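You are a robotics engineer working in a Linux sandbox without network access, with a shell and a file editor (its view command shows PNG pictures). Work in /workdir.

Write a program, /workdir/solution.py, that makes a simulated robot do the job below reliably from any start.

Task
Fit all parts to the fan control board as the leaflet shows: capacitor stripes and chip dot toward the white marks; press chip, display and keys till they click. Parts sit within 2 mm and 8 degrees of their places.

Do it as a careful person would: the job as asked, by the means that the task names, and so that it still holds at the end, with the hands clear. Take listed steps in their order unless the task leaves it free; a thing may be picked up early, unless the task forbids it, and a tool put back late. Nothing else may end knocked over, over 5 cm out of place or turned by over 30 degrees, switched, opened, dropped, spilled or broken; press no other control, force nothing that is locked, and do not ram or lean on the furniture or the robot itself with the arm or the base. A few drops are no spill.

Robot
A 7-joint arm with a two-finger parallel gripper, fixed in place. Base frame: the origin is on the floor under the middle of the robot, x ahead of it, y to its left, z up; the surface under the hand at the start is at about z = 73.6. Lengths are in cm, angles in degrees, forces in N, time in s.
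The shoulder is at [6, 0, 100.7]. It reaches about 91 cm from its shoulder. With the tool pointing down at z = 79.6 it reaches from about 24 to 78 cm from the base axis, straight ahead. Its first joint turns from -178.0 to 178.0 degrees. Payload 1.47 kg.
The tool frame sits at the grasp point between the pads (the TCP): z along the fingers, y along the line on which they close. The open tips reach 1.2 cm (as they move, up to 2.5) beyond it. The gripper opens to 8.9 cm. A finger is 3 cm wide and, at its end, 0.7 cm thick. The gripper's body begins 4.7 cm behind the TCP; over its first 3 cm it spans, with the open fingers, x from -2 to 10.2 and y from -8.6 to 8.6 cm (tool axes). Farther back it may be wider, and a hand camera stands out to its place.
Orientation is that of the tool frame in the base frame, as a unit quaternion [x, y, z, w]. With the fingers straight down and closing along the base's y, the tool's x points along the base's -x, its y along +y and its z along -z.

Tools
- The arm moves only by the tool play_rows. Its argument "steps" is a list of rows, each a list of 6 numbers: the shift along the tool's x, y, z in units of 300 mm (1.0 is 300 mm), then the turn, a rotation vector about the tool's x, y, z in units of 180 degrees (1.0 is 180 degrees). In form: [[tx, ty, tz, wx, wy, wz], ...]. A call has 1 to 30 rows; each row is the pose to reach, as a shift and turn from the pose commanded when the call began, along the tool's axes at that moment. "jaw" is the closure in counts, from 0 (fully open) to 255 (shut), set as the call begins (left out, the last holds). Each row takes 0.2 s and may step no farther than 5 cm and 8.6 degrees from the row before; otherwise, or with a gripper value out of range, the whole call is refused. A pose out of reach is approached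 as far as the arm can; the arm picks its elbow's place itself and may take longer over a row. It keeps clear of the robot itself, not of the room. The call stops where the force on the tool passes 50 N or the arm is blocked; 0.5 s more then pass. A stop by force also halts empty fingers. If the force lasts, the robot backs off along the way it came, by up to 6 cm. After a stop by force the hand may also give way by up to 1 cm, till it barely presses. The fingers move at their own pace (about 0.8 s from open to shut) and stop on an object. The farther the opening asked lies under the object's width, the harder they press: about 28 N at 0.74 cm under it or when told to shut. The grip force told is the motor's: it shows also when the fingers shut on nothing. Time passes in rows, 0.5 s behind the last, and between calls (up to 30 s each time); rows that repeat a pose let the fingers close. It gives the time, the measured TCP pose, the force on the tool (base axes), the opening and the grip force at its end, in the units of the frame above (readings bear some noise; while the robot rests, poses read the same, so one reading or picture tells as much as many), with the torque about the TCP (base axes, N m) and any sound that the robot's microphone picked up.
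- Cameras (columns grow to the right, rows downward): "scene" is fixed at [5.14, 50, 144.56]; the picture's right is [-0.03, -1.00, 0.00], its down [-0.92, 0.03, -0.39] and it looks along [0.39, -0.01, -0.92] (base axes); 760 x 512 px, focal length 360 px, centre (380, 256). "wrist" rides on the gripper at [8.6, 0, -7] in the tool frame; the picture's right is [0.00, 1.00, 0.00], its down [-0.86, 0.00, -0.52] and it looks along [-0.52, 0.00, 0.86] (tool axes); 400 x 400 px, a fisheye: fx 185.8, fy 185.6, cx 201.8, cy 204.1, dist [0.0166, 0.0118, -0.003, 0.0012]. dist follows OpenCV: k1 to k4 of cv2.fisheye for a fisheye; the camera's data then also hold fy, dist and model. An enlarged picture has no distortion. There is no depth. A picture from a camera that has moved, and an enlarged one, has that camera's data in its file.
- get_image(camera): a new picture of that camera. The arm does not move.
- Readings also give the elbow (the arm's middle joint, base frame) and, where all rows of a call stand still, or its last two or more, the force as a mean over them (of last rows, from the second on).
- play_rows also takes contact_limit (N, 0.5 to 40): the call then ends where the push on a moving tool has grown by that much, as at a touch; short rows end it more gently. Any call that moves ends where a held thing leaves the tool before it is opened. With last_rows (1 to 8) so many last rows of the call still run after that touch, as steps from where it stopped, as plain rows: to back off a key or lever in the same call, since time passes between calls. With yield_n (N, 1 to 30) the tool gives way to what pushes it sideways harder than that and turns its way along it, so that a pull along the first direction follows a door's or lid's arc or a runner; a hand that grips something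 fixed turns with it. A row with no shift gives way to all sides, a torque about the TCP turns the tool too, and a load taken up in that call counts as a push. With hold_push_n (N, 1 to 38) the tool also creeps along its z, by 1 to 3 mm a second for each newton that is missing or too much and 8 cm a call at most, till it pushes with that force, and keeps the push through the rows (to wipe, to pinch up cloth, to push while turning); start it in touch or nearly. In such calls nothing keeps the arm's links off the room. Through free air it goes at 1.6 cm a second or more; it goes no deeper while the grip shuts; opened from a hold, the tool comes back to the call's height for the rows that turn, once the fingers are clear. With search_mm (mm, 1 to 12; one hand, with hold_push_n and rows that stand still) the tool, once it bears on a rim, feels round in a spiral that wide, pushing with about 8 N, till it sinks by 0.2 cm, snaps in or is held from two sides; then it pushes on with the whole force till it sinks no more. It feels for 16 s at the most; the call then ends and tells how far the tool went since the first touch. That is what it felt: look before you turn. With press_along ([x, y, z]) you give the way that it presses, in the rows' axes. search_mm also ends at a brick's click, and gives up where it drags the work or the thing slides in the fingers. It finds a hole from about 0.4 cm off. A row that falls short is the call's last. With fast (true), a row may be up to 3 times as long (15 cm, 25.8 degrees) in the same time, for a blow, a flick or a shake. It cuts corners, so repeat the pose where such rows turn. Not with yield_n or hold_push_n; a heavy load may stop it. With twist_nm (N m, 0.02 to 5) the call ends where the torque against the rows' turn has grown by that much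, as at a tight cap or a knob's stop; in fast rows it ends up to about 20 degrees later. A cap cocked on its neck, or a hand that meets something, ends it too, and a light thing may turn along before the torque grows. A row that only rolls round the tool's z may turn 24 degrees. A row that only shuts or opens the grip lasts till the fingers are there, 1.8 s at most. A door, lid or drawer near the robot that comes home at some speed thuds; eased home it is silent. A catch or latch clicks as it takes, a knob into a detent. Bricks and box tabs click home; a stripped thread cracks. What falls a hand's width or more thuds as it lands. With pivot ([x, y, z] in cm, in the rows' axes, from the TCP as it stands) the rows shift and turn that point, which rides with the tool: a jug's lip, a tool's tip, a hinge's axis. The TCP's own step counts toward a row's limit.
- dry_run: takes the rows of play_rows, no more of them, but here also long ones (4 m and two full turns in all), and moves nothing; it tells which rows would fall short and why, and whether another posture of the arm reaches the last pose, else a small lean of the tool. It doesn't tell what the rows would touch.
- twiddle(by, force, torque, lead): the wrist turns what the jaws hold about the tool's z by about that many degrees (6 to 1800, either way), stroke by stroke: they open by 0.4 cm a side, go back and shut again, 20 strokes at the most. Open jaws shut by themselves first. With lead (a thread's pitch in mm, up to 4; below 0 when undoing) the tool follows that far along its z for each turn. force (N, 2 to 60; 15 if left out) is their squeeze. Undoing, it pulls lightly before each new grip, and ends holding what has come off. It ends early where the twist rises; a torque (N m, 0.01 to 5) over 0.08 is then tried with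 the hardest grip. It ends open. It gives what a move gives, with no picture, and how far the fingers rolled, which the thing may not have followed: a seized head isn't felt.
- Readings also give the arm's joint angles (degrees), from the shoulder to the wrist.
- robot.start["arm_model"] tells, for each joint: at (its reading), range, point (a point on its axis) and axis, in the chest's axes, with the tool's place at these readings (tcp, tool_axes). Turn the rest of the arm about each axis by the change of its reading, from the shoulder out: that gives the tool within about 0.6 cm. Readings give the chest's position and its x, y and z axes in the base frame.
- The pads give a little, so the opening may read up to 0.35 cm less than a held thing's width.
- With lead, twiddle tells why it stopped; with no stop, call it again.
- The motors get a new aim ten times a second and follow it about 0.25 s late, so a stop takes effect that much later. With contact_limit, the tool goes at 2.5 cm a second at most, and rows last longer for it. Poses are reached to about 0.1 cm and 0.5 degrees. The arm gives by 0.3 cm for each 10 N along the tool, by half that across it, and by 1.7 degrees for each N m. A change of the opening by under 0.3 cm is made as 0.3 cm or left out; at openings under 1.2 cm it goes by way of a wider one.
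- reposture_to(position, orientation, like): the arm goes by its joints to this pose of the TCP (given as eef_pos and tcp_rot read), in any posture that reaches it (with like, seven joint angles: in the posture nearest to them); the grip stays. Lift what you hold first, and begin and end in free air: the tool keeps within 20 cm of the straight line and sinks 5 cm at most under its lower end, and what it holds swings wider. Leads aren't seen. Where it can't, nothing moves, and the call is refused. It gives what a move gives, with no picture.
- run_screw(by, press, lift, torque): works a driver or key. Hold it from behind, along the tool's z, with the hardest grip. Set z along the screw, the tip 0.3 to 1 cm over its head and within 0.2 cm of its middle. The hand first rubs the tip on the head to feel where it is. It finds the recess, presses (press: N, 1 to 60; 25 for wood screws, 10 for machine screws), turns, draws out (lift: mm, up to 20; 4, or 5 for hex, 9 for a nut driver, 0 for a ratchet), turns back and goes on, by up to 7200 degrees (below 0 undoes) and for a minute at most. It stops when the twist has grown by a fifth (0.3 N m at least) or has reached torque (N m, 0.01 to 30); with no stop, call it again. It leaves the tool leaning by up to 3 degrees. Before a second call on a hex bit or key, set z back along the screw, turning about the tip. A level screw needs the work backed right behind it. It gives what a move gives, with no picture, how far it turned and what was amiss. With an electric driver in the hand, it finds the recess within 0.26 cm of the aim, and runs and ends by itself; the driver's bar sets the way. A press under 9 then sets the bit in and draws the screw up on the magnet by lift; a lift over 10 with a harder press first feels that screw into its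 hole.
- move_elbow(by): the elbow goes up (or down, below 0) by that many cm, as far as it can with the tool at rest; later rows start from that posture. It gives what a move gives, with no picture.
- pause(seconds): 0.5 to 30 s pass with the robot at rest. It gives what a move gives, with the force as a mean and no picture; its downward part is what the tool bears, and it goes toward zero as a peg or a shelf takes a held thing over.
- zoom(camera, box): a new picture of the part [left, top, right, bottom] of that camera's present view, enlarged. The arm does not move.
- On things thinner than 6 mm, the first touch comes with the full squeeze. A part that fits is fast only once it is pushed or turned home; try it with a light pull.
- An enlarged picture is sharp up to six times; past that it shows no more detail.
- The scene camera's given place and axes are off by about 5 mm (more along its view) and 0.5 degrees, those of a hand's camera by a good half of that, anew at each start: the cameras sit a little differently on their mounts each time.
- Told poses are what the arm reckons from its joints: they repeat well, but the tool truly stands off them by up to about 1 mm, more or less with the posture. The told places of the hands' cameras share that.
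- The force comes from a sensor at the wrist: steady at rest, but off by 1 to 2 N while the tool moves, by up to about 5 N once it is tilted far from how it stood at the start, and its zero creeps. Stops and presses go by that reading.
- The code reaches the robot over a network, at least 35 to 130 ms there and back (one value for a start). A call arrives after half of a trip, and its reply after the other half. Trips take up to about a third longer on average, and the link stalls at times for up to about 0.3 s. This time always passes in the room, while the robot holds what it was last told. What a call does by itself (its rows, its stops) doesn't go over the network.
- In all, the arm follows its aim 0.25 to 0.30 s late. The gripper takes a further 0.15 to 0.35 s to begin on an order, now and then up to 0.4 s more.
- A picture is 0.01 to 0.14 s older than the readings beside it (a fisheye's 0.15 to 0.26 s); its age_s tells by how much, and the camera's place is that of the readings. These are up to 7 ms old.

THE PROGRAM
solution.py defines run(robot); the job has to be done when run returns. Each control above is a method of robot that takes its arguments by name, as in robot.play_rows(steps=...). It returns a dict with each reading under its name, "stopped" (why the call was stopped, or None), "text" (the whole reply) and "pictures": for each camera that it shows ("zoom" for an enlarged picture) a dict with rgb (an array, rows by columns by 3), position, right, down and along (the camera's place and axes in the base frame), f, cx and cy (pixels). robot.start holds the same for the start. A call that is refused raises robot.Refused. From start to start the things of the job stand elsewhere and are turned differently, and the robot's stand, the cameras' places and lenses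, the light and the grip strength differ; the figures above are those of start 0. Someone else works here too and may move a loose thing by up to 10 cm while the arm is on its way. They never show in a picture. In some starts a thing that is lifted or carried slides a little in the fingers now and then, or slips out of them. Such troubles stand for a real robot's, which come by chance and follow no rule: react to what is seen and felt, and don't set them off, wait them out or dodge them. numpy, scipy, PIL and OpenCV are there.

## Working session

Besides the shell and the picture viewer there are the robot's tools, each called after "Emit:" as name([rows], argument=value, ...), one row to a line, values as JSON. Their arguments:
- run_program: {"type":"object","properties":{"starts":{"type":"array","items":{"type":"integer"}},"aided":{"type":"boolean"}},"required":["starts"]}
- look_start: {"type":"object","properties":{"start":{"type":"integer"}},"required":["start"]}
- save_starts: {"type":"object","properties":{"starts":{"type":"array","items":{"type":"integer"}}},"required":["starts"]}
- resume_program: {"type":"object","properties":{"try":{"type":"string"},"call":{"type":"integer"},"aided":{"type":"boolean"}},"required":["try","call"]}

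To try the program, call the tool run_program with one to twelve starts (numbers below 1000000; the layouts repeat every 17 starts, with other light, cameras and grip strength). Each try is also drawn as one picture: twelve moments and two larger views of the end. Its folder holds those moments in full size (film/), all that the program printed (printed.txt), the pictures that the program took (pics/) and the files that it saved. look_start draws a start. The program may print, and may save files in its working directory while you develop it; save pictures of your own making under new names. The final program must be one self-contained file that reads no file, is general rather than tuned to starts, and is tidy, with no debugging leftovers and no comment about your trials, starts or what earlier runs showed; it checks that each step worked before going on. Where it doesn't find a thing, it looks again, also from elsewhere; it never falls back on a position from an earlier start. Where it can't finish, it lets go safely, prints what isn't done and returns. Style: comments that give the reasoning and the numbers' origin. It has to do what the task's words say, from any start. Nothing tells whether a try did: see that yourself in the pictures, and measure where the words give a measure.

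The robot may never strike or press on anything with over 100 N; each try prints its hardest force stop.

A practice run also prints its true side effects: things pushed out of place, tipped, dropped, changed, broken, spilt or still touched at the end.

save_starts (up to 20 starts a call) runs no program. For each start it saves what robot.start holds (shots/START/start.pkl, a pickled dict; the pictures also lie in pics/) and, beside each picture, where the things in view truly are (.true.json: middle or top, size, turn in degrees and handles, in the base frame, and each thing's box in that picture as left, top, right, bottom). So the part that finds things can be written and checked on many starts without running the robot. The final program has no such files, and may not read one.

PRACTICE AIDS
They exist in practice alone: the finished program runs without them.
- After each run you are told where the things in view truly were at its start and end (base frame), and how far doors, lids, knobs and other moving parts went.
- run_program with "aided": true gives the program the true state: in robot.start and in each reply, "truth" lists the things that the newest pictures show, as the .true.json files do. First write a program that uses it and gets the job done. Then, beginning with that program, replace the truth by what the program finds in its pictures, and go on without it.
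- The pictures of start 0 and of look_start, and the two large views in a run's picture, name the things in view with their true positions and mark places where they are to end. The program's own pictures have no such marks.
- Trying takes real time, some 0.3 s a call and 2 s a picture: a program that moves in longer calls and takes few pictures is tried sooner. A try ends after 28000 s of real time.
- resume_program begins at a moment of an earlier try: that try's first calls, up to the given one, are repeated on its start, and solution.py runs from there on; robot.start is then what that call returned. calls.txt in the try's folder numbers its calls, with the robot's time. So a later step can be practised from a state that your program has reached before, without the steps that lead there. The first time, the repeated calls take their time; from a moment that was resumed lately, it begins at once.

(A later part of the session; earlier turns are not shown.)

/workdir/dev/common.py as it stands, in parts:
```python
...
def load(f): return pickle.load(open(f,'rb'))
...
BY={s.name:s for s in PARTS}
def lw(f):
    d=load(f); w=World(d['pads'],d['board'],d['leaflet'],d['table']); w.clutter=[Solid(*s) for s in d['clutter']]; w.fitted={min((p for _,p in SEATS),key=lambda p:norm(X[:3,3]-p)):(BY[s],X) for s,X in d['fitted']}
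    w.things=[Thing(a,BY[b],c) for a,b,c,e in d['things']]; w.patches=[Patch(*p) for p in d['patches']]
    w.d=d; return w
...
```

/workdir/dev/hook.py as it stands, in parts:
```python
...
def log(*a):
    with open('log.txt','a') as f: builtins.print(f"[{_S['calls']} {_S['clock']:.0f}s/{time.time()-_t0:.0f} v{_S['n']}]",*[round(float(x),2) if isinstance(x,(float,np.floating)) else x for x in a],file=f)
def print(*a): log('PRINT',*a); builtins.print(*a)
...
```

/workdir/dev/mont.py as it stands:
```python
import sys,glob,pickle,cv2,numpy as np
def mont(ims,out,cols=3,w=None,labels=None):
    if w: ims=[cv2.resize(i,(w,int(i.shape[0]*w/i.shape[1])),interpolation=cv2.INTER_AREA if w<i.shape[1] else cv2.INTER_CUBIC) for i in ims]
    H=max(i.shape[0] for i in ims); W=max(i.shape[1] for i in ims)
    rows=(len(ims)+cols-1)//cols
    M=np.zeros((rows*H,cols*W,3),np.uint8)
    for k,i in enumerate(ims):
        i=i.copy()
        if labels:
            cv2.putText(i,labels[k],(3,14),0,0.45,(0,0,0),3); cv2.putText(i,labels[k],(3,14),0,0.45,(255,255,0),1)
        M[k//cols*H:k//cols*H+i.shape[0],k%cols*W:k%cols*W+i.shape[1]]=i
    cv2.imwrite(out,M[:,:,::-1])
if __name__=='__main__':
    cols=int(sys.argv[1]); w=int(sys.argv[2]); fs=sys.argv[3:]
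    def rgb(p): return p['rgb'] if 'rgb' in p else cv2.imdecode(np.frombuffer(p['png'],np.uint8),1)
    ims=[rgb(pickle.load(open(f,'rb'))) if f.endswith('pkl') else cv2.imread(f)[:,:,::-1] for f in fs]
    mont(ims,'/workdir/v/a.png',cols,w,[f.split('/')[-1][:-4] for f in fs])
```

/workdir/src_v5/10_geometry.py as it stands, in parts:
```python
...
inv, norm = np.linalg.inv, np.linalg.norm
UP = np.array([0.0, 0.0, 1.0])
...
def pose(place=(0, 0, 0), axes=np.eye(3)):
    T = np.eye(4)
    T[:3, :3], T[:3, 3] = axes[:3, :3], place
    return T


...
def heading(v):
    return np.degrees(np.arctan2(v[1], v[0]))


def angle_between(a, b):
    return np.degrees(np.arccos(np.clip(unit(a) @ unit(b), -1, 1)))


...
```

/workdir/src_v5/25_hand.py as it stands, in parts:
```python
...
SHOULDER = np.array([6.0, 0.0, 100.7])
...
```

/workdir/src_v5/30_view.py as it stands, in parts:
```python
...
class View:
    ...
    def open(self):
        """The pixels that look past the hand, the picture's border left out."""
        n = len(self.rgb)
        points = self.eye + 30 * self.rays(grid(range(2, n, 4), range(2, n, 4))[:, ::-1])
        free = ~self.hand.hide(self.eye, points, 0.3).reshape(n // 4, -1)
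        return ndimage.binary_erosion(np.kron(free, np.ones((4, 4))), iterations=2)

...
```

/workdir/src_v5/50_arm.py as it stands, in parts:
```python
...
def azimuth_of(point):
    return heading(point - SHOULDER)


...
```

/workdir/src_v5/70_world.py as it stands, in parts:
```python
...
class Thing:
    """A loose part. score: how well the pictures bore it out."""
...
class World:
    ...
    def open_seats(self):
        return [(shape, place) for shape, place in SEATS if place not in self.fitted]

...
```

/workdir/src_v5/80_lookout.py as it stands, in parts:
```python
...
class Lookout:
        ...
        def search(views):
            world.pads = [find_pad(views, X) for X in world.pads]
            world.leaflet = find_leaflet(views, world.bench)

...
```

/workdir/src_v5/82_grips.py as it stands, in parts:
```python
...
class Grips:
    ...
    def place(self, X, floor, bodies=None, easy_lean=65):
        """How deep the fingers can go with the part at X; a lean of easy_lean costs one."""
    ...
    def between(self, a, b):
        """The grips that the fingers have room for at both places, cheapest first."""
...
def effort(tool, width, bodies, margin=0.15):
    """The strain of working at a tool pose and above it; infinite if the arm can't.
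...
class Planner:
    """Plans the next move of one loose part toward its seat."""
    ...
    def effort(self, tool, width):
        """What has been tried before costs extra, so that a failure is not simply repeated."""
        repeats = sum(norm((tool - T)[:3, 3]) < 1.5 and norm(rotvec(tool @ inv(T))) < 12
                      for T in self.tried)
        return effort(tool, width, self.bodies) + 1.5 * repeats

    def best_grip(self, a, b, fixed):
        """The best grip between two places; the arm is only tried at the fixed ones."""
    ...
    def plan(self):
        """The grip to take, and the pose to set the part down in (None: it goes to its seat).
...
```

```bash
cd /workdir/dev; cat > a1.py <<'E'
from common import *
d='../runs/036_start66'
for n in range(184,203):
    f=glob.glob(f'{d}/{n:03d}_*.pkl')[0]; p=load(f); T=p['truth']
    t=[t for t in T if t['name']=='terminal strip']; b=[t for t in T if t['name']=='fan control board']
    print(os.path.basename(f)[:16],'tool',p['T'][:3,3].round(1),'z',p['T'][:3,2].round(2),'w',p['width'],[(x['centre'],x['yaw'],x.get('tilt')) for x in t+b])
E
python3 a1.py; cat ../src/82_grips.py
```

```text
184_look_at_load tool [37.4 53.6 81.4] z [ 0.    0.01 -1.  ] w 1.19 [([37.4, 53.6, 78.3], 139.0, 0), ([42.8, 44.1, 75.0], -41.0, 0)]
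185_track_board. tool [37.4 53.6 85.2] z [-0. -0. -1.] w 2.81 [([37.4, 53.6, 76.7], 138.0, 0), ([42.8, 44.1, 75.0], -41.0, 0)]
186_check_seat.p tool [37.4 53.6 85.2] z [-0. -0. -1.] w 2.81 [([37.4, 53.6, 76.7], 138.0, 0), ([42.8, 44.1, 75.0], -41.0, 0)]
187_confirm.pkl tool [31.9 75.4 81.2] z [-0.4   0.75 -0.52] w 2.4 [([37.4, 53.6, 76.7], 138.0, 0), ([42.8, 44.1, 75.0], -41.0, 0)]
188_look_at_load tool [32.9 76.  81.3] z [-0.38  0.77 -0.52] w 1.73 [([37.4, 53.6, 76.7], 138.0, 0), ([42.8, 44.1, 75.0], -41.0, 0)]
189_look_at_load tool [-1.  61.9 81.1] z [-0.44  0.83 -0.36] w 1.65 [([37.4, 53.6, 76.7], 138.0, 0), ([42.8, 44.1, 75.0], -41.0, 0)]
190_close_views. tool [-0.6 54.9 87.9] z [ 0.  0. -1.] w 3.24 [([37.4, 53.6, 76.7], 138.0, 0), ([42.8, 44.1, 75.0], -41.0, 0)]
191_close_views. tool [-13.6  60.4  82.5] z [-0.  0. -1.] w 3.24 [([37.4, 53.6, 76.7], 138.0, 0), ([42.8, 44.1, 75.0], -41.0, 0)]
192_close_views. tool [11.7 54.  79.2] z [-0.06  0.5  -0.87] w 3.24 [([37.4, 53.6, 76.7], 138.0, 0), ([42.8, 44.1, 75.0], -41.0, 0)]
193_confirm.pkl tool [-2.8 64.2 81.2] z [ 0.25 -0.11 -0.96] w 3.24 [([37.4, 53.6, 76.7], 138.0, 0), ([42.8, 44.1, 75.0], -41.0, 0)]
194_look_at_load tool [-2.9 64.1 81.2] z [ 0.26 -0.09 -0.96] w 1.73 [([37.4, 53.6, 76.7], 138.0, 0), ([42.8, 44.1, 75.0], -41.0, 0)]
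195_look_at_load tool [39.4 42.2 84.4] z [ 0.18  0.19 -0.97] w 1.73 [([37.4, 53.6, 76.7], 138.0, 0), ([42.8, 44.1, 75.0], -41.0, 0)]
196_track_board. tool [39.4 42.2 84.4] z [ 0.18  0.19 -0.97] w 1.73 [([37.4, 53.6, 76.7], 138.0, 0), ([42.8, 44.1, 75.0], -41.0, 0)]
197_look_at_load tool [39.5 42.2 81. ] z [ 0.18  0.19 -0.97] w 1.73 [([37.4, 53.6, 76.7], 138.0, 0), ([42.8, 44.1, 75.0], -41.0, 0)]
198_look_at_load tool [39.6 42.2 79.8] z [ 0.18  0.19 -0.96] w 1.73 [([38.0, 54.2, 76.3], 139.0, 5), ([42.8, 44.1, 75.0], -41.0, 0)]
199_track_board. tool [39.4 42.2 85. ] z [-0. -0. -1.] w 2.4 [([38.0, 54.2, 76.3], 139.0, 5), ([42.8, 44.1, 75.0], -41.0, 0)]
200_check_seat.p tool [39.4 42.2 85. ] z [-0. -0. -1.] w 2.4 [([38.0, 54.2, 76.3], 139.0, 5), ([42.8, 44.1, 75.0], -41.0, 0)]
201_confirm.pkl tool [30.2 59.8 82.6] z [ 0. -0. -1.] w 3.21 [([38.0, 54.2, 76.3], 139.0, 5), ([42.8, 44.1, 75.0], -41.0, 0)]
202_look_at_load tool [30.1 59.8 82.6] z [-0.01 -0.   -1.  ] w 1.57 [([38.0, 54.2, 76.3], 139.0, 5), ([42.8, 44.1, 75.0], -41.0, 0)]


# ---------------------------------------------------------------------------
# Choosing grips. A lying part is taken with the hand leaning one way and stood up with it
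# leaning the other way; where no grip suits both ends, the part is set down in between.
# ---------------------------------------------------------------------------

PLAY = 0.35        # least room between an open finger and the part
CLEARANCE = 0.13   # least room between a finger and anything else
BERTH = 0.25       # and this much more around fitted parts, which tilt at a touch
HOVER = 5.0        # height from which the hand goes straight down
STEEPEST_LEAN = 66  # beyond this the wrist meets the table
TRANSFER = 2.0     # cost of picking a part up once more
LEVER_TURN = 44    # tipped this far over its own rim, a part has its pins out of the foam
# These parts are too squat to be turned far between fingers 3 cm wide. They are let go at the
# first tilt, past their balance, and tip on to the second.
TIPPING = {**dict.fromkeys((WHITE_KEY, RED_KEY, BUZZER), [(25, 0), (110, 90)]),
           **dict.fromkeys((CHIP, DISPLAY), [(25, 0), (55, 0)])}
Grip = namedtuple("Grip", "cost tool width")  # tool: its pose in the part's frame
# A pose of the part, and for each grip direction how deep the fingers can go and at what cost.
Place = namedtuple("Place", "pose depths costs")


@lru_cache(maxsize=4)
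class Grips:
    """All ways to pinch a shape: directions x offsets across the fingers x depths of the tips.

    Offsets and depths count from the part's middle.
    """

    OFFSETS, DEPTHS = np.arange(-1.2, 1.21, 0.3), np.arange(-1.2, 1.31, 0.05)

    def __init__(self, shape, roll):
        """roll: the direction of the first closing axis, which is free on a round part."""
        self.shape = shape
        points = shape.shell(0.25) - shape.middle
        frames = [leaning(roll + 90 + a) for a in range(0, 180, 15 if shape.round else 90)]
        rows = []
        for frame in frames + [turns(2, roll) @ turns(0, 90)] * bool(shape.foot == 0):
            axes, along = frame @ turns(1, np.arange(0, 360, 5)), points @ frame[:, 1]
            width, contacts = np.ptp(along), points[along > along.max() - 0.04]
            if shape.round and frame[2, 1] < 0.5:
                width = 2 * shape.half[0]
                contacts = grid([0], [0], np.linspace(-0.5, 0.5, 12) * shape.height)
            rows.append((axes, self.hold_costs(contacts, axes), np.full(len(axes), width)))
        self.axes, self.costs, self.widths = map(np.concatenate, zip(*rows))
        self.least = np.minimum.accumulate(self.costs, axis=2)

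    def hold_costs(self, contacts, axes):
        """A deep bite keeps the part from slipping out, a wide contact keeps it from turning."""
        across, deep = ((contacts @ axes[..., k].T)[..., None, None] for k in (0, 2))
        insets = np.minimum(np.float32(FINGER_WIDTH / 2 - np.abs(across - self.OFFSETS[:, None])),
                            np.float32(self.DEPTHS - deep)) - PAD_SETBACK
        shares = np.clip(insets / 0.15 + 0.5, 1e-6, 1)
        means = np.tensordot(shares / shares.sum(0), np.c_[contacts, (contacts ** 2).sum(1)], (0, 0))
        spread = np.sqrt(np.abs(means[..., 3] - (means[..., :3] ** 2).sum(-1)))
        off_centre = np.einsum("nkdi,ni->nkd", means[..., :3], axes[..., 0]) - self.OFFSETS[:, None]
        bite = insets.max(0)
        costs = (0.1 / np.clip(bite, 0.01, 0.9) ** 2 + 0.3 / (np.minimum(spread, 0.7) + 0.1)
                 + 0.2 * off_centre ** 2 + 0.1 * self.DEPTHS)
        return np.where(bite > 0.13, costs, np.inf)

    def place(self, X, floor, bodies=None, easy_lean=65):
        """How deep the fingers can go with the part at X; a lean of easy_lean costs one."""
        middle, axes = apply(X, self.shape.middle), X[:3, :3] @ self.axes
        lean = angle_between(axes[..., 2], -UP)
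        x, y, z = axes[:, 2].T[..., None]
        outer = self.widths[:, None] / 2 + PLAY + FINGER_END
        room = (middle[2] - floor - CLEARANCE + x * self.OFFSETS
                - np.abs(x) * FINGER_WIDTH / 2 - np.abs(y) * outer)
        able = (lean < STEEPEST_LEAN) & (np.abs(y[:, 0]) < 0.55)
        depths = np.where(able[:, None], room / np.maximum(-z, 0.1), -9)
        if bodies:
            # Grid points just inside the bodies stand for them, each as a ball that fills them.
            points = grid(spaced(4.5, 0.25), spaced(4.5, 0.25), np.arange(0.12, 4.5, 0.25))
            points[:, 2] += floor - middle[2]
            inside = -bodies.distance(points + middle, 0.5)
            shell = (inside > 0) & (inside < 0.26)
            points, margin = points[shell], inside[shell] + CLEARANCE
            for n in np.flatnonzero(able):
                across, out, deep = (points @ axes[n]).T
                out = np.abs(out) - self.widths[n] / 2
                # The finger grows thicker 1.7 and 3.6 cm behind its tip.
                behind = np.select([out < -margin] + [out < PLAY + t + margin for t in (0.7, 1.15, 2.4)],
                                   [99, 0, 1.7, 3.6], 99)
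                hit = np.abs(across - self.OFFSETS[:, None]) < FINGER_WIDTH / 2 + margin
                depths[n] = np.minimum(depths[n], np.where(hit, deep + behind - margin, 9).min(1, initial=9))
        return Place(X, depths, (lean / easy_lean) ** 2 + 4 * y[:, 0] ** 2)

    def between(self, a, b):
        """The grips that the fingers have room for at both places, cheapest first."""
        last = np.searchsorted(self.DEPTHS, np.minimum(a.depths, b.depths)) - 1
        costs = np.take_along_axis(self.least, last[..., None], 2)[..., 0]
        costs = np.where(last < 0, np.inf, costs + (a.costs + b.costs)[:, None])
        for n in np.argsort(costs.min(1))[:np.isfinite(costs).any(1).sum()]:
            k, width = costs[n].argmin(), self.widths[n]
            depth = self.DEPTHS[self.costs[n, k, :last[n, k] + 1].argmin()]
            tool = (pose(self.shape.middle, self.axes[n])
                    @ pose([self.OFFSETS[k], 0, depth - tip_reach(width)]))
            for side in (0, 180):
                yield Grip(costs[n, k], tool @ spin(side), width)


def effort(tool, width, bodies, margin=0.15):
    """The strain of working at a tool pose and above it; infinite if the arm can't.

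    Plans keep a margin, which small errors may use up later.
    """
    total, joints = 0.0, None
    for T in (raised(tool, HOVER), tool):
        joints, strain = best_posture(T, like=joints)
        if strain > 3.5 - 8 * margin:
            return np.inf
        gap = body_gap(bodies, T, width + 2 * PLAY, joints)
        if gap < 0.25 + margin or min(finger_gap(bodies, T, width + p) for p in (0, 2 * PLAY)) < margin - 0.2:
            return np.inf
        total += 0.4 * strain + 0.2 / gap
    return total


def sliding_axes(tool):
    """Level along the pads, across them, and upward along them."""
    y = tool[:3, 1]
    z = unit(UP - y * y[2])
    return np.c_[np.cross(y, z), y, z]


def tipped(tool, width, angle):
    """The tool tipped sideways over a finger's lowest corner; toward its y if above zero."""
    corners = apply(tool, grid([-FINGER_WIDTH / 2, FINGER_WIDTH / 2],
                               [np.sign(angle) * (width / 2 + FINGER_END)], [tip_reach(width)]))
    corner = corners[corners[:, 2].argmin()]
    return pose(corner, rot(-angle * sliding_axes(tool)[:, 0])) @ pose(-corner) @ tool


class Planner:
    """Plans the next move of one loose part toward its seat."""

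    def __init__(self, world, thing, seat, tried=()):
        """tried: the tool's poses at earlier picks of this part."""
        self.world, self.thing, self.tried = world, thing, tried
        self.bodies, self.pad = world.bodies(berth=BERTH), world.foam_under(thing)
        self.floor = world.floor(thing.centre)[0] if self.pad is None else self.pad[2, 3] + FOAM_HEIGHT
        shape, X = thing.shape, thing.pose
        roll = round(heading(X[2]) + 90) if shape.round and abs(X[2, 2]) < 0.98 else 0
        self.grips = Grips(shape, roll)
        self.seats = [world.board @ pose(seat) @ spin(a) for a in range(0, 360, shape.period or 90)]
        # A drum lies on any line of its side; those under a closing axis are the useful ones.
        self.rests = [X @ spin(heading(X[2]) - 15 * round(heading(X[2]) / 15) - roll)
                      if shape.round and abs(X[2, 2]) < 0.1 else X
                      for X, upset in shape.rests if (upset > 9.5 or shape.round) and (shape.pins or X[2, 2] > -0.9)]
        self.releases = list(self.rests)

        def tilted(angle):
            axes = turns(0, -angle) @ turns(2, -roll)
            return pose(-UP * (shape.shell(0.25) @ axes[2]).min(), axes)

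        for release, rest in TIPPING.get(shape, ()):
            self.releases.append(tilted(release))
            self.rests.append(tilted(rest))

    def effort(self, tool, width):
        """What has been tried before costs extra, so that a failure is not simply repeated."""
        repeats = sum(norm((tool - T)[:3, 3]) < 1.5 and norm(rotvec(tool @ inv(T))) < 12
                      for T in self.tried)
        return effort(tool, width, self.bodies) + 1.5 * repeats

    def best_grip(self, a, b, fixed):
        """The best grip between two places; the arm is only tried at the fixed ones."""
        best = Grip(np.inf, None, None)
        ground = Bodies([(pose(), TABLE.hull)])
        for grip in self.grips.between(a, b):
            if grip.cost + 0.2 >= best.cost:
                break
            cost = grip.cost
            for place in (a, b):
                tool = place.pose @ grip.tool
                if any(place is other for other in fixed):
                    cost += self.effort(tool, grip.width) if cost < best.cost else 0
                elif ground.distance(apply(tool, hand_points(4.0)[1])).min() < 0.8:
                    cost = np.inf
            best = min(best, grip._replace(cost=cost), key=lambda entry: entry.cost)
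        return best

    def plan(self):
        """The grip to take, and the pose to set the part down in (None: it goes to its seat).

        Flat parts can only be turned over if they are let go a little above the table.
        """
        drops = (0.0, 0.7, 2.4) if self.tried else (0.0, 0.7)
        plans = [plan for plan in map(self.search, drops) if plan]
        return min(plans, key=lambda plan: plan[0])[1:] if plans else self.haul()

    def search(self, drop):
        """The cheapest way, with up to two stops: its cost, first grip and first stop."""
        thing, grips = self.thing, self.grips
        # The tips may graze the foam, which gives half as much bite again on a chip.
        on_foam = abs(self.floor - self.world.table[2, 3] - FOAM_HEIGHT) < 0.01
        start = grips.place(thing.pose, self.floor - 0.1 * on_foam, self.bodies)
        lift = 0.1 * (thing.shape in CLICKING)  # these are let go before they are home
        fixed = [start] + [grips.place(raised(X, lift), self.world.board[2, 3], self.bodies, 38)
                           for X in self.seats]
        sources = fixed + [grips.place(X, 0.0) for X in self.rests]
        places = fixed + [grips.place(raised(X, drop), 0.0) for X in self.releases]
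        first_rest = len(fixed)

        @lru_cache(maxsize=None)
        def hoped(i, j):
            return next(grips.between(sources[i], places[j]), Grip(np.inf, None, None)).cost

        @lru_cache(maxsize=None)
        def proven(i, j):
            return self.best_grip(sources[i], places[j], fixed)

        # Best first: a way is costed by the fingers alone, and by the arm only once it leads.
        queue = [(0.0, False, (0,))]
        for _ in range(400):
            if not queue:
                break
            cost, checked, way = heappop(queue)
            legs = list(zip(way, way[1:]))
            if np.isinf(cost):
                break
            if not 0 < way[-1] < first_rest:
                for j in range(1 if legs or thing.roll_known else first_rest,
                               len(places) if len(legs) < 2 else first_rest):
                    heappush(queue, (cost + TRANSFER + hoped(way[-1], j), False, (*way, j)))
            elif not checked:
                heappush(queue, (sum(TRANSFER + proven(*leg).cost for leg in legs), True, way))
            elif len(legs) == 1:
                return cost, proven(*legs[0]), None
            else:
                release, rest = places[way[1]].pose, sources[way[1]].pose
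                first, second = proven(*legs[0]), proven(*legs[1])
                target = self.stage(release, [first, second._replace(tool=inv(release) @ rest @ second.tool)])
                if target is not None:
                    return cost + 4 * drop, first, target
        return None

    def pinches(self):
        """Grips with level jaws on whatever faces, edges or rims lie opposite each other."""
        thing = self.thing
        shape, room = thing.shape, thing.centre[2] - self.floor - CLEARANCE
        points = shape.shell(0.12)
        on_pin, points = points[:, 2] < -0.1, apply(thing.pose, points) - thing.centre
        first = heading(thing.pose[:3, np.abs(thing.pose[2, :3]).argmin()])
        for azimuth, lean, offset, short in product(
                first + np.arange(0, 360, 10), range(0, 51, 5), Grips.OFFSETS, (0, 0.3, 0.6)):
            axes = leaning(azimuth, lean)
            x, _, z = axes[2]
            depth = (room + x * (offset - FINGER_WIDTH / 2)) / -z - short
            across, out, deep = (points @ axes).T
            inset = np.minimum(FINGER_WIDTH / 2 - np.abs(across - offset), depth - deep)
            low, high = out[inset > -0.15].min(initial=0), out[inset > -0.15].max(initial=0)
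            a, b = ((np.abs(out - end) < 0.03) & (inset > 0.25) for end in (low, high))
            if a.any() and b.any() and high - low > 1:
                skew = np.hypot(across[a, None] - across[b], deep[a, None] - deep[b]).min()
                cost = (10 * skew / (high - low) + 0.4 / min(inset[a].max(), inset[b].max())
                        + 0.5 * abs(across[a | b].mean()) + on_pin[a | b].any() + (lean / 65) ** 2)
                tool = (inv(thing.pose) @ pose(thing.centre, axes)
                        @ pose([offset, (low + high) / 2, depth - tip_reach(high - low)]))
                yield from (Grip(cost, tool @ spin(side), high - low) for side in (0, 180))

    def haul(self):
        """A part that lies too far out or too hemmed in is first fetched, as it lies, to an open spot."""
        thing, best = self.thing, Grip(7.0, None, None)
        for grip in sorted(self.pinches(), key=lambda entry: entry.cost):
            if grip.cost < best.cost:
                cost = grip.cost + self.effort(thing.pose @ grip.tool, grip.width)
                best = min(best, grip._replace(cost=cost), key=lambda entry: entry.cost)
        return best, self.parking(best)

    def parking(self, grip):
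        """An open spot for the part, as it lies, that the arm can serve with a grip."""
        X = self.thing.pose
        lowest = apply(X, self.thing.shape.shell(0.25))[:, 2].min()
        target = self.stage(raised(X, -lowest), [grip]) if grip.width else None
        if target is None:
            raise Trouble(f"no grip suits the {self.thing.shape.name}")
        return target

    def lever(self):
        """For a part that sticks in the foam: a grip with the tips on the foam, and the angle by
        which the hand has room to tip it over.

        Tipped along the slits and toward the middle of the pad, it moves the pad least.
        """
        shape, X, pad = self.thing.shape, self.thing.pose, self.pad
        best = (np.inf, None, 0)
        for yaw, lean, twist, side in product(range(0, 360, 15 if shape.round else 90),
                                              (0, 5, 10, 20), (0, 180), (-1, 1)):
            axes = leaning(heading((pad if shape.round else X)[:3, 0]) + yaw, lean)
            width = np.ptp(apply(X, shape.shell(0.25)) @ axes[:, 1])
            # A leaning finger bites deepest next to its lower corner.
            tool = (pose([*self.thing.centre[:2], self.floor + 0.5 * axes[2, 0]], axes)
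                    @ pose([min(lean, 1), 0, -tip_reach(width)]) @ spin(twist))
            way = side * tool[:3, 1]
            cost = lean / 4 + 3 * abs(way @ pad[:3, 1]) + 0.1 * way @ (X - pad)[:3, 3]
            for angle in np.array([1, 0, 0.5]) * side * LEVER_TURN:
                if cost < best[0]:
                    cost += self.effort(raised(tipped(tool, width, angle), 0.3), width)
            best = min(best, (cost, Grip(cost, inv(X) @ tool, width), side * LEVER_TURN),
                       key=lambda entry: entry[0])
        if np.isinf(best[0]):
            raise Trouble("it sticks in the foam, and there is no room to lever it out")
        return best[1:]

    @cached_property
    def free_spots(self):
        """Open places on the table, well within reach and away from its edge, best first."""
        world = self.world
        spots = table_plan(world, 2.0)[3:-3, 3:-3].reshape(-1, 3)
        reach = norm((spots - SHOULDER)[:, :2], axis=1)
        spots = spots[(reach > 36) & (reach < 66)]
        above = Bodies(world.furniture()[1:] + world.loose())
        room = above.distance(spots + 0.3 * UP, 8.0)
        merit = room - 0.08 * norm(spots - self.thing.centre, axis=1) - 99 * (room < 3.5)
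        found = []
        while len(found) < 10 and merit.max() > -50:
            found.append(spots[merit.argmax()])
            merit[norm(spots - found[-1], axis=1) < 6] = -99
        return found

    def stage(self, rest, grips):
        """A pose on the table, in the given rest, at which the arm can work with all the grips."""
        best = (np.inf, None)
        for rank, spot in enumerate(self.free_spots):
            for yaw in range(0, 360, 20):
                X = spin(yaw) @ rest
                X[:3, 3] += spot - apply(X, self.thing.shape.middle) * [1, 1, 0]
                cost = 0.1 * rank
                for grip in grips:
                    cost += effort(X @ grip.tool, grip.width + 1, self.bodies) if cost < best[0] else 0
                best = min(best, (cost, X), key=lambda entry: entry[0])
            if best[0] < 0.1 * rank + 0.5 * len(grips):
                break
        return best[1]
```

```bash
cd /workdir/dev; cat common.py; cat p4.py | head -40; cat ../src/70_world.py; ls ../runs/036_start66/p1[1-5]*.pk
```

```text
import sys,glob,pickle,time,os,json
os.environ["OMP_NUM_THREADS"]=os.environ["OPENBLAS_NUM_THREADS"]="1"
sys.path.insert(0,'/workdir/dev')
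from mont import mont
import numpy as np, cv2
from collections import namedtuple
from functools import cached_property, lru_cache
from itertools import product
from scipy import ndimage
from scipy.optimize import least_squares
from scipy.spatial import ConvexHull
from scipy.spatial.transform import Rotation
np.set_printoptions(precision=3,suppress=True,linewidth=160)
for _f in sorted(glob.glob('/workdir/src/*.py')): exec(compile(open(_f).read(),_f,'exec'))
def load(f): return pickle.load(open(f,'rb'))
def mkview(p,X=np.eye(4)):
    return View(p['rgb'].astype(np.float32),p,camera_pose(p)@X,Bodies([(p['T'],sum(hand_solids(p['width'])[:2],[]))]))
def draw(v,shape,X,others=None,k=1,im=None,col=(0,255,255)):
    if im is None: im=cv2.resize(np.clip(v.rgb,0,255).astype(np.uint8),None,fx=k,fy=k,interpolation=cv2.INTER_CUBIC)
    P,T=shape.edges(X,v.eye); P=P[v.shows(P,others)]
    for u in v.project(P): cv2.circle(im,tuple(np.round(((u+.5)*k-.5)*16).astype(int).tolist()),10,col,-1,cv2.LINE_AA,4)
    return im
def lv(f):
    p=load(f); p['rgb']=cv2.imdecode(np.frombuffer(p['png'],np.uint8),1)
    v=View(p['rgb']*p['gains'],p,camera_pose(p)@p['error'],Bodies([(p['T'],sum(hand_solids(p['width'])[:2],[]))])); v.n=int(os.path.basename(f)[:3]); v.tool=p['T']; return v
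def vn(d,n): return lv(glob.glob(f'{d}/{n:03d}_*.pkl')[0])
BY={s.name:s for s in PARTS}
def lw(f):
    d=load(f); w=World(d['pads'],d['board'],d['leaflet'],d['table']); w.clutter=[Solid(*s) for s in d['clutter']]; w.fitted={min((p for _,p in SEATS),key=lambda p:norm(X[:3,3]-p)):(BY[s],X) for s,X in d['fitted']}
    w.things=[Thing(a,BY[b],c) for a,b,c,e in d['things']]; w.patches=[Patch(*p) for p in d['patches']]
    w.d=d; return w
NM={'round buzzer':BUZZER,'terminal strip':TERMINAL,'blue relay':RELAY,'small purple capacitor':PURPLE,'tall brown capacitor':BROWN,'copper choke':CHOKE,'yellow filter capacitor':YELLOW,'grey motor capacitor':GREY,'finned board cooler':COOLER,'small transformer':TRANSFORMER,'long chip':CHIP,'two-digit display':DISPLAY,'cream key cap':WHITE_KEY,'red key cap':RED_KEY}
from multiprocessing import Pool
cv2.setNumThreads(1)
def u8(a): return np.clip(a,0,255).astype(np.uint8)
def crop(v,im,c,half=2.0,k=1):
    u=(v.project(c)*k).astype(int); r=int(half*v.scale(c)*k); im=np.pad(im,((r,r),(r,r),(0,0))); return im[u[1]:u[1]+2*r,u[0]:u[0]+2*r]
def lo(I):
    o=Bodies([]); o.__dict__.update(I['others']); return o
def cases(names):
    """(run dir, shape, pose, view numbers, truth)"""
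    out=[]
    for d,k,M,rk,T,_ in load('/workdir/dev/id1.pk'):
        if M[0][1] in names and M[0][0]>.42: out.append((d,BY[M[0][1]],M[0][2],load(d+'/world.pk')['groups'][k],T))
    for f in sorted(glob.glob('../runs/*/i*.pk')):
        I=load(f)
        if I['m'][1] in names and I['m'][0]>.42: out.append((os.path.dirname(f),BY[I['m'][1]],I['m'][2],I['views'],None))
    return out
from common import *
def why(tool,width,bodies):
    out=[]
    for T in (tool, raised(tool, HOVER)):
        joints, strain = best_posture(T)
        if np.isinf(strain): out.append('unreach'); continue
        out.append(f's{strain:.1f} b{body_gap(bodies, T, width + 2 * PLAY, joints):.2f} f{finger_gap(bodies, T, width + 2 * PLAY):.2f}')
    return out
for f in sys.argv[1:]:
    w=lw('../runs/'+f); name,X=w.d['thing']; shape=BY[name]; seat=[p for s,p in w.open_seats() if s is shape][0]
    t=Thing(1,shape,X); P=Planner(w,t,seat,[pose()]); G=P.grips
    print(f,name,'seat r',norm((apply(w.board,seat)-SHOULDER)[:2]))
    S=G.place(P.seats[0],w.board[2,3],P.bodies,38)
    for X in P.rests:
        R=G.place(X,0.0); gs=list(G.between(R,S)); print(' rest',X[2,:3].round(2),len(gs))
        for g in gs[:8]:
            T=P.seats[0]@g.tool; print('    ',round(g.cost,1),round(g.width,1),(T[:3,2]@w.board[:3,:3]).round(2),why(T,g.width,P.bodies))


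# ---------------------------------------------------------------------------
# What is known of the table
# ---------------------------------------------------------------------------

class Thing:
    """A loose part. score: how well the pictures bore it out."""

    def __init__(self, score, shape, X):
        self.score, self.shape, self.pose = score, shape, X

    @property
    def roll_known(self):
        """Only their pins tell how the buzzer and the choke are turned."""
        return self.shape not in (BUZZER, CHOKE) or self.pose[2, 2] < 0.95

    @property
    def centre(self):
        return apply(self.pose, self.shape.middle)


class Patch:
    """Ground on which something may lie.

    cells: points over it. strength: its contrast. axis: where the part's top likely points.
    """

    def __init__(self, cells, strength=0.0, axis=UP):
        self.cells, self.strength, self.axis = cells, strength, axis
        self.centre = cells.mean(0) + 0.8 * UP
        self.radius = norm((cells - self.centre)[:, :2], axis=1).max() + 0.2

    def apart_from(self, things):
        """What the things leave unexplained, if a part could lie there: no patch or one."""
        bodies = Bodies([(thing.pose, thing.shape.hull) for thing in things])
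        cells = self.cells[bodies.distance(self.cells + 0.55 * UP) > 0.6]
        return [Patch(cells, self.strength, self.axis)] if len(cells) * CELL ** 2 > 0.6 else []


class World:
    def __init__(self, pads, board, leaflet, table):
        self.pads, self.board, self.leaflet, self.table = pads, board, leaflet, table
        self.bench = bench_frame(pads)
        self.clutter = []  # drums on the table over whatever else lies there
        self.patches = []  # not yet looked at closely, likeliest first
        self.things = []
        self.fitted = {}   # for a seat's place: its part's shape and pose in the board's frame

    def set_height(self, height):
        for X, above in (*((X, 0) for X in (self.table, self.bench, *self.pads)),
                         (self.board, BOARD_HEIGHT), (self.leaflet, LEAFLET_STANCE[2, 3])):
            X[2, 3] = height + above

    def grounds(self):
        """What parts may lie on."""
        return [(self.table, TABLE.hull), (self.board, BOARD.hull), *((X, PAD.hull) for X in self.pads)]

    def furniture(self, clutter=True):
        return self.grounds() + [STAND, (self.leaflet, LEAFLET.hull),
                                 (self.leaflet @ inv(LEAFLET_STANCE), LEAFLET_STAND),
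                                 (self.table, WALLS + self.clutter * clutter)]

    def seated(self, but=None, berth=0.0):
        return [(self.board @ X, [solid._replace(half=solid.half + berth) for solid in shape.hull])
                for shape, X in self.fitted.values() if X is not but]

    def loose(self):
        return [(thing.pose, thing.shape.hull) for thing in self.things]

    def bodies(self, but=None, berth=0.0):
        """All that is in the way. but: a seat whose part is left out. berth: added to fitted parts."""
        return Bodies(self.furniture() + self.seated(but, berth) + self.loose())

    def obstacles(self):
        """The bodies, and the tallest part on each patch."""
        unknown = [(pose(p.centre), [drum(2 * min(p.radius, 2), -0.8, 2.2)]) for p in self.patches]
        return Bodies(self.furniture() + self.seated() + self.loose() + unknown)

    def foam_under(self, thing):
        """The pad that a part's pins may be sunk in, if any."""
        X = thing.pose
        pad = min(self.pads, key=lambda pad: norm((pad - X)[:3, 3]))
        sunk = thing.shape.pins and X[2, 2] > 0.8 and abs((X - pad)[2, 3] - FOAM_HEIGHT) < 0.65
        return pad if sunk else None

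    def on_board(self, thing):
        return thing.centre[2] > self.board[2, 3]

    def open_seats(self):
        return [(shape, place) for shape, place in SEATS if place not in self.fitted]

    def needed(self):
        return Counter(shape for shape, _ in self.open_seats())

    def missing(self):
        """How many parts are neither fitted nor found for sure."""
        found = Counter(thing.shape for thing in self.things if thing.score > SURE)
        return sum((self.needed() - found).values())

    def patch_around(self, point, radius, **traits):
        cells = point + grid(spaced(radius, CELL), spaced(radius, CELL), [0])
        cells = cells[norm(cells - point, axis=1) < radius]
        return Patch(np.c_[cells[:, :2], self.floor(cells)], **traits)

    def floor(self, points):
        """Heights of the ground under the points."""
        points = np.reshape(points, (-1, 3))
        heights = np.full(len(points), self.table[2, 3])
        for X, solids in self.grounds()[1:]:
            top = solids[0]
            over = (np.abs(apply(inv(X), points)[:, :2]) < top.half[:2]).all(1)
            heights[over] = X[2, 3] + top.centre[2] + top.half[2]
        return heights
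../runs/036_start66/p1122.pk
../runs/036_start66/p1159.pk
../runs/036_start66/p1196.pk
../runs/036_start66/p1233.pk
../runs/036_start66/p1261.pk
../runs/036_start66/p1289.pk
../runs/036_start66/p1317.pk
../runs/036_start66/p1345.pk
../runs/036_start66/p1373.pk
../runs/036_start66/p1402.pk
../runs/036_start66/p1430.pk
../runs/036_start66/p1458.pk
../runs/036_start66/p1486.pk
../runs/036_start66/p1508.pk
../runs/036_start66/p1536.pk
../runs/036_start66/p1564.pk
```

```bash
cd /workdir/dev; cat > a2.py <<'E'
from common import *
for f in sorted(glob.glob('../runs/036_start66/p1[0-5]*.pk')):
    w=lw(f); name,X=w.d['thing']
    if name!='choke': continue
    shape=BY[name]; seat=[p for s,p in w.open_seats() if s is shape][0]
    t=Thing(1,shape,X); P=Planner(w,t,seat,[pose()]); G=P.grips
    print(f[-8:],'roll',round(heading(X[2])),'axis az',round(heading(X[:3,2])),'az',round(azimuth_of(t.centre)),'r',norm((t.centre-SHOULDER)[:2]).round())
    if f[-7:-3] in ('1122','1159','1564'):
        start=G.place(X,P.floor,P.bodies)
        for S0 in P.seats:
            S=G.place(S0,w.board[2,3],P.bodies,38)
            gs=list(G.between(start,S)); print('   direct',len(gs))
            for g in gs[:6]:
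                print('      ',round(g.cost,1),'lean',round(angle_between((X@g.tool)[:3,2],-UP)),round(angle_between((S0@g.tool)[:3,2],-UP)),'effort',effort(X@g.tool,g.width,P.bodies),effort(S0@g.tool,g.width,P.bodies))
        S=G.place(P.seats[0],w.board[2,3],P.bodies,38)
        for R in P.rests:
            g=P.best_grip(G.place(R,0.0),S,[S]); print('   rest',round(heading(R[2])),R[2,2].round(2),round(g.cost,1))
E
python3 a2.py; grep -n "rests" -A22 ../src/20_models.py | sed -n 1,60p; grep -n "CHOKE" -A6 ../src/22_parts.py | head -20
```

```text
p1085.pk roll -98 axis az 54 az 73 r 80.0
p1122.pk roll -110 axis az 155 az 97 r 64.0
   direct 0
   direct 6
       3.8 lean 60 30 effort inf inf
       3.8 lean 60 30 effort inf inf
       4.5 lean 65 25 effort inf inf
       4.5 lean 65 25 effort inf inf
       6.5 lean 55 35 effort inf inf
       6.5 lean 55 35 effort inf inf
   rest -20 0.0 inf
   rest -5 0.0 4.4
   rest -35 0.0 inf
   rest 10 -0.0 4.2
   rest -50 -0.0 inf
   rest 25 -0.0 4.1
   rest -65 -0.0 inf
   rest 40 0.0 4.2
   rest -80 0.0 inf
   rest 55 0.0 inf
   rest -95 0.0 inf
   rest 70 0.0 inf
   rest -90 -1.0 inf
   rest -110 0.0 inf
   rest 85 0.0 inf
   rest -125 0.0 inf
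   rest 100 0.0 inf
   rest -140 0.0 inf
   rest 115 -0.0 inf
   rest -155 -0.0 inf
   rest 130 -0.0 inf
   rest -170 -0.0 4.1
   rest 145 0.0 4.7
   rest 175 0.0 4.1
   rest 160 0.0 4.1
p1159.pk roll -111 axis az 134 az 97 r 64.0
   direct 0
   direct 8
       3.7 lean 60 30 effort inf inf
       3.7 lean 60 30 effort inf inf
       3.9 lean 65 25 effort inf inf
       3.9 lean 65 25 effort inf inf
       6.5 lean 55 35 effort inf inf
       6.5 lean 55 35 effort inf inf
   rest -21 0.0 inf
   rest -6 0.0 4.3
   rest -36 0.0 inf
   rest 9 -0.0 4.2
   rest -51 -0.0 inf
   rest 24 -0.0 4.1
   rest -66 -0.0 inf
   rest 39 0.0 4.2
   rest -81 0.0 inf
   rest 54 0.0 inf
   rest -96 0.0 inf
   rest 69 0.0 inf
   rest -90 -1.0 inf
   rest -111 0.0 inf
   rest 84 0.0 inf
   rest -126 0.0 inf
   rest 99 0.0 inf
   rest -141 0.0 inf
   rest 114 -0.0 inf
   rest -156 -0.0 inf
   rest 129 -0.0 inf
   rest -171 -0.0 4.1
   rest 144 0.0 4.8
   rest 174 0.0 4.1
   rest 159 0.0 4.1
p1196.pk roll -110 axis az 135 az 97 r 64.0
p1233.pk roll -108 axis az 135 az 97 r 64.0
p1261.pk roll -75 axis az 136 az 97 r 64.0
p1289.pk roll -72 axis az -135 az 97 r 64.0
p1317.pk roll -78 axis az -36 az 97 r 64.0
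p1345.pk roll -96 axis az -138 az 97 r 64.0
p1373.pk roll -60 axis az 135 az 97 r 64.0
p1402.pk roll -57 axis az -76 az 97 r 64.0
p1430.pk roll -74 axis az -76 az 97 r 64.0
p1458.pk roll -72 axis az -36 az 97 r 64.0
p1486.pk roll -59 axis az -35 az 97 r 64.0
p1508.pk roll -60 axis az -35 az 98 r 65.0
p1536.pk roll -58 axis az -75 az 97 r 64.0
p1564.pk roll -38 axis az -97 az 97 r 64.0
   direct 0
   direct 8
       3.6 lean 65 25 effort 1.2819014322306723 0.2882438710844465
       3.6 lean 65 25 effort 0.7537697040687944 0.2764850925719268
       3.7 lean 60 30 effort 1.1530902355475656 inf
       3.7 lean 60 30 effort 0.7536603834419089 inf
       6.5 lean 55 35 effort 1.0494905740155753 inf
       6.5 lean 55 35 effort 0.7630519684507966 inf
   rest 52 0.0 4.8
   rest 67 0.0 inf
   rest 37 0.0 4.1
   rest 82 -0.0 inf
   rest 22 -0.0 4.1
   rest 97 -0.0 inf
   rest 7 -0.0 4.3
   rest 112 0.0 inf
   rest -8 0.0 inf
   rest 127 0.0 inf
   rest -23 0.0 inf
   rest 142 0.0 4.8
   rest -90 -1.0 inf
   rest -38 0.0 inf
   rest 157 0.0 4.1
   rest -53 0.0 inf
   rest 172 0.0 4.1
   rest -68 0.0 inf
   rest -173 -0.0 4.1
   rest -83 -0.0 inf
   rest -158 -0.0 inf
   rest -98 -0.0 inf
   rest -143 0.0 inf
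   rest -113 0.0 inf
   rest -128 0.0 inf
134:    def rests(self):
135-        """Poses in which the part stays on a level floor, each with the tilt that upsets it."""
136-        corners = []
137-        for s in self.hull:
138-            flat = ring(spaced(180, 15)) if s.round else grid((-1, 1), (-1, 1), [0])
139-            corners += [s.centre + (flat * (s.half[0] > PIN_RADIUS) + side * UP) * s.half
140-                        for side in (-1, 1)]
141-        corners = np.vstack(corners) - self.middle
142-        found = []
143-        for face in np.unique(ConvexHull(corners).equations.round(4), axis=0):
144-            R = rot(swing(face[:3] + [0, 1e-6, 0], -UP))
145-            foot = corners[np.abs(corners @ face[:3] + face[3]) < 0.002] @ R[:2].T
146-            upset = heading([-face[3], -ConvexHull(foot).equations[:, 2].max()])
147-            if upset > 6:
148-                found.append((pose(-UP * face[3] - R @ self.middle, R), upset))
149-        return found
79:CHOKE = Shape(
80-    "choke",
81-    [drum(1.46, 0, 0.3, "iron"), drum(1.4, 0.3, 1.6, "copper"), drum(1.46, 1.6, 1.9, "iron")],
82-    pair(0.75), hull=[drum(1.5, 0, 1.9)])
83-YELLOW = Shape("yellow capacitor", [box(2.6, 1.1, 0, 1.9, "yellow")], pair(2.25))
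84-GREY = Shape("grey capacitor", [box(3.2, 1.4, 0, 2.4, "grey")], pair(2.75))
85-COOLER = Shape(
--
100:PARTS = [DISPLAY, CHIP, WHITE_KEY, RED_KEY, TERMINAL, BUZZER, RELAY, PURPLE, BROWN, CHOKE,
101-         YELLOW, GREY, COOLER, TRANSFORMER]
102-CLICKING = (DISPLAY, CHIP, WHITE_KEY, RED_KEY)
103-
104-# The leaflet's steps 2 to 10: each part with its seat in the board's frame. That frame lies
105-# in the middle of the board's top, x toward the keys, y toward the transformer's row.
106-STEPS = [
--
113:    [(CHOKE, (-2.7, 3.6, 0)), (YELLOW, (-6.3, 3.6, 0))],
114-    [(GREY, (10.2, 3.6, 0)), (COOLER, (5.8, 3.6, 0))],
115-    [(TRANSFORMER, (1.3, 3.6, 0))],
116-]
```

```bash
cd /workdir/dev; cat > a3.py <<'E'
from common import *
import inspect as I
def job(f):
    w=lw(f); name,X=w.d['thing']; out=[]
    shape=BY[name]; seat=[p for s,p in w.open_seats() if s is shape][0]
    t=Thing(1,shape,X); P=Planner(w,t,seat,[pose()])
    st=P.stage
    def stage(rest,grips):
        r=st(rest,grips); L=sys._getframe(1).f_locals
        if r is not None and 'way' in L:
            out.append(f"   drop {L['drop']} cost {L['cost']+4*L['drop']:.1f} "+str([(round(heading(L['sources'][j].pose[2])),round(float(L['sources'][j].pose[2,2]),1)) for j in L['way']])+str([round(float(L['proven'](*l).cost),1) for l in L['legs']]))
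        return r
    P.stage=stage; t0=time.time(); P.plan()
    return [f+f' {time.time()-t0:.1f}s']+out
if __name__=='__main__':
  for o in Pool(2).map(job,[f'../runs/036_start66/p{n}.pk' for n in (1085,1122,1233,1261,1345,1373,1458)]): print('\n'.join(o))
E
python3 a3.py; cd ..; for r in runs/036_start* runs/029_start*; do echo $r $(awk '/=====/{if(n>3)printf "%s:%d ",name,n; name=$5; n=0} / plan r/{n++} END{if(n>3)printf "%s:%d",name,n}' $r/log.txt); done
```

```text
../runs/036_start66/p1085.pk 1.0s
   drop 0.0 cost 17.3 [(-98, -0.0), (-90, -1.0), (-173, 0.0), (20, 1.0)][3.8, 3.4, 4.1]
   drop 0.7 cost 17.2 [(-98, -0.0), (-113, 0.0), (-128, 0.0), (-160, 1.0)][2.4, 1.2, 4.8]
   drop 2.4 cost 21.7 [(-98, -0.0), (-128, 0.0), (-160, 1.0)][3.3, 4.8]
../runs/036_start66/p1122.pk 1.0s
   drop 0.0 cost 17.3 [(-110, -0.0), (-90, -1.0), (-5, 0.0), (-160, 1.0)][3.9, 3.4, 4.1]
   drop 0.7 cost 15.8 [(-110, -0.0), (-125, 0.0), (-140, 0.0), (-160, 1.0)][1.6, 1.2, 4.2]
   drop 2.4 cost 20.2 [(-110, -0.0), (-140, 0.0), (-160, 1.0)][2.5, 4.2]
../runs/036_start66/p1233.pk 0.9s
   drop 0.0 cost 17.0 [(-108, -0.0), (-90, -1.0), (-168, -0.0), (20, 1.0)][3.6, 3.4, 4.1]
   drop 0.7 cost 15.8 [(-108, -0.0), (-123, 0.0), (-138, 0.0), (-160, 1.0)][1.5, 1.2, 4.3]
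   drop 2.4 cost 20.3 [(-108, -0.0), (-138, 0.0), (-160, 1.0)][2.4, 4.3]
../runs/036_start66/p1261.pk 1.0s
   drop 0.0 cost 17.0 [(-75, 0.0), (-90, -1.0), (-165, 0.0), (20, 1.0)][3.5, 3.4, 4.0]
   drop 0.7 cost 16.5 [(-75, 0.0), (-60, 0.0), (-45, 0.0), (-160, 1.0)][1.5, 1.2, 5.0]
   drop 2.4 cost 21.0 [(-75, 0.0), (-45, 0.0), (-160, 1.0)][2.4, 5.0]
../runs/036_start66/p1345.pk 0.8s
   drop 0.7 cost 17.0 [(-96, 0.0), (-111, 0.0), (-141, -0.0), (-160, 1.0)][1.5, 2.5, 4.2]
   drop 2.4 cost 23.4 [(-96, 0.0), (-111, 0.0), (-141, -0.0), (-160, 1.0)][1.5, 2.1, 4.2]
../runs/036_start66/p1373.pk 0.6s
   drop 0.0 cost 17.0 [(-60, 0.0), (-90, -1.0), (-165, 0.0), (20, 1.0)][3.5, 3.4, 4.0]
   drop 0.7 cost 13.4 [(-60, 0.0), (-45, 0.0), (-160, 1.0)][1.6, 5.0]
   drop 2.4 cost 20.2 [(-60, 0.0), (-45, 0.0), (-160, 1.0)][1.6, 5.0]
../runs/036_start66/p1458.pk 0.9s
   drop 0.7 cost 16.5 [(-72, -0.0), (-57, 0.0), (-42, 0.0), (-160, 1.0)][1.6, 1.2, 4.9]
   drop 2.4 cost 20.9 [(-72, -0.0), (-42, 0.0), (-160, 1.0)][2.5, 4.9]
runs/036_start52 yellow:4
runs/036_start53 brown:4
runs/036_start54 choke:4 yellow:4
runs/036_start56
runs/036_start59 brown:4
runs/036_start60 brown:4
runs/036_start61 choke:12 yellow:5 cooler:6
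runs/036_start63 yellow:5
runs/036_start64 yellow:5
runs/036_start65
runs/036_start66 choke:17 cooler:4
runs/036_start67 brown:5
runs/029_start34 white:4 brown:9
runs/029_start37 yellow:18
runs/029_start39 yellow:5
runs/029_start40
runs/029_start41 choke:4
runs/029_start42 brown:4 yellow:18
runs/029_start44 yellow:18
runs/029_start45 buzzer:6
runs/029_start46
runs/029_start47 yellow:18
runs/029_start49 yellow:18 grey:4 purple:7 purple:4
runs/029_start50
```

```bash
cd /workdir/dev; cat > a4.py <<'E'
from common import *
import re
for d in sorted(glob.glob('../runs/036*')+glob.glob('../runs/029*')):
    L=[l for l in open(d+'/log.txt') if ' plan r' in l]; prev=None; out=[]
    for l in L:
        n=int(l[1:].split()[0]); f=f'{d}/p{n:04d}.pk'
        if not os.path.exists(f): continue
        name,X=load(f)['thing']
        if name in('choke','brown capacitor','purple capacitor') and X[2,2]<.9:
            tgt=l.split('->')[1].split()[0]; lean=re.search(r'lean(\S+)',l)[1]
            out.append(f"{name[:2]}:{'UD' if X[2,2]<-.9 else round(heading(X[2]))}({lean})>{tgt}")
    print(d[-11:],' '.join(out))
E
python3 a4.py
```

```text
029_start34 br:-84(50/40)>seat br:-74(0/0)>t90 br:-75(0/0)>t90 br:-77(0/0)>t90 br:-78(55/35)>seat br:-78(0/0)>t90 br:-78(55/35)>seat br:-81(0/0)>t90 br:-78(55/35)>seat ch:-78(20/20)>t90 ch:-81(0/0)>t90 ch:-81(60/30)>seat
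029_start37 br:81(0/0)>t90 br:78(65/25)>seat ch:-89(50/50)>t90 ch:-77(0/15)>t90 ch:-105(65/25)>seat
029_start39 br:-101(0/0)>t90 br:-102(65/25)>seat ch:-71(60/30)>seat
029_start40 br:-77(15/0)>t90 br:-48(65/25)>seat ch:-114(65/25)>seat ch:-90(0/0)>t90 ch:-50(60/30)>seat
029_start41 br:-63(0/0)>t90 br:-65(65/25)>seat ch:-78(10/10)>t90 ch:-47(60/30)>seat ch:-46(0/0)>t90 ch:-79(65/25)>seat
029_start42 br:-131(0/15)>t90 br:-146(0/15)>t90 br:-129(0/15)>t90 br:-101(65/25)>seat ch:-21(20/20)>t90 ch:-11(65/25)>seat
029_start44 br:-110(0/0)>t90 br:-74(45/45)>seat ch:-99(15/15)>t90 ch:-109(65/25)>seat ch:-105(65/25)>seat
029_start45 
029_start46 br:-69(50/40)>seat ch:-120(60/30)>seat
029_start47 pu:36(60/30)>seat br:-111(0/0)>t90 br:-77(0/0)>t90 br:-78(55/35)>seat ch:-72(0/15)>t90 ch:-62(0/15)>t90 ch:-145(60/30)>seat
029_start49 br:-93(60/30)>seat ch:-96(25/25)>t90 ch:-99(65/25)>seat pu:4(10/10)>t90 pu:-11(5/30)>t90 pu:21(0/15)>t90 pu:-57(0/0)>t90 pu:66(65/25)>seat pu:-57(0/0)>t90 pu:55(65/25)>seat pu:-54(0/15)>t90 pu:-78(60/30)>seat pu:-56(0/15)>t90 pu:-36(60/30)>seat br:141(0/0)>t90
029_start50 br:-105(45/45)>seat ch:-8(0/0)>t90 ch:1(65/25)>seat
036_start52 br:-56(0/0)>t90 br:-58(64/30)>seat ch:-68(0/15)>t90 ch:-45(65/25)>seat
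036_start53 br:-142(0/15)>t90 br:177(25/65)>t180 br:UD(32/60)>t90 br:42(65/25)>seat ch:-92(10/10)>t90 ch:-144(60/30)>seat
036_start54 br:85(0/0)>t90 br:79(65/25)>seat ch:-87(50/50)>t90 ch:-109(0/15)>t90 ch:-126(0/15)>t90 ch:-152(65/25)>seat
036_start56 br:-104(0/15)>t90 br:-78(0/15)>t90 br:-57(45/45)>seat ch:-116(60/30)>seat
036_start59 br:-130(35/55)>t180 br:UD(30/60)>t90 br:3(65/25)>seat br:4(50/40)>seat ch:-24(20/25)>t90 ch:-170(60/30)>seat
036_start60 br:-87(0/15)>t90 br:-132(55/35)>t180 br:UD(30/60)>t90 br:85(65/25)>seat ch:-144(0/0)>t90 ch:-139(60/30)>seat
036_start61 pu:76(65/25)>seat br:-79(0/15)>t90 br:-53(60/30)>seat ch:-98(15/21)>t90 ch:-96(0/15)>t90 ch:-102(0/15)>t90 ch:-97(0/15)>t90 ch:-104(15/21)>t90 ch:-87(0/15)>t90 ch:-81(0/15)>t90 ch:-82(0/15)>t90 ch:-53(0/15)>t90 ch:-78(5/16)>t90 ch:-60(0/15)>t90 ch:-23(60/30)>seat
036_start63 br:-69(25/65)>t180 br:UD(27/60)>t90 br:102(65/25)>seat ch:-125(60/30)>seat
036_start64 pu:-33(0/0)>t90 pu:-32(65/25)>seat br:-99(40/50)>t180 br:UD(30/60)>t90 br:93(60/30)>seat ch:-69(0/15)>t90 ch:-35(0/0)>t90 ch:-33(65/25)>seat
036_start65 br:-120(35/55)>t180 br:UD(30/60)>t90 br:78(60/30)>seat ch:-116(0/0)>t90 ch:-117(60/30)>seat
036_start66 br:-89(60/30)>seat br:76(0/0)>t90 br:78(65/25)>seat ch:-98(25/29)>t90 ch:-110(0/15)>t90 ch:-111(0/15)>t90 ch:-110(0/15)>t90 ch:-108(15/21)>t90 ch:-75(15/21)>t90 ch:-72(0/15)>t90 ch:-78(10/18)>t90 ch:-96(0/15)>t90 ch:-60(15/21)>t90 ch:-57(0/15)>t90 ch:-74(15/21)>t90 ch:-72(25/29)>t90 ch:-59(25/29)>t90 ch:-60(0/15)>t90 ch:-58(15/21)>t90 ch:-38(65/25)>seat
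036_start67 br:-103(35/55)>t180 br:-96(0/15)>t90 br:-131(35/55)>t180 br:UD(30/60)>t90 br:40(60/30)>seat ch:-9(0/0)>t90 ch:-171(60/30)>seat
```

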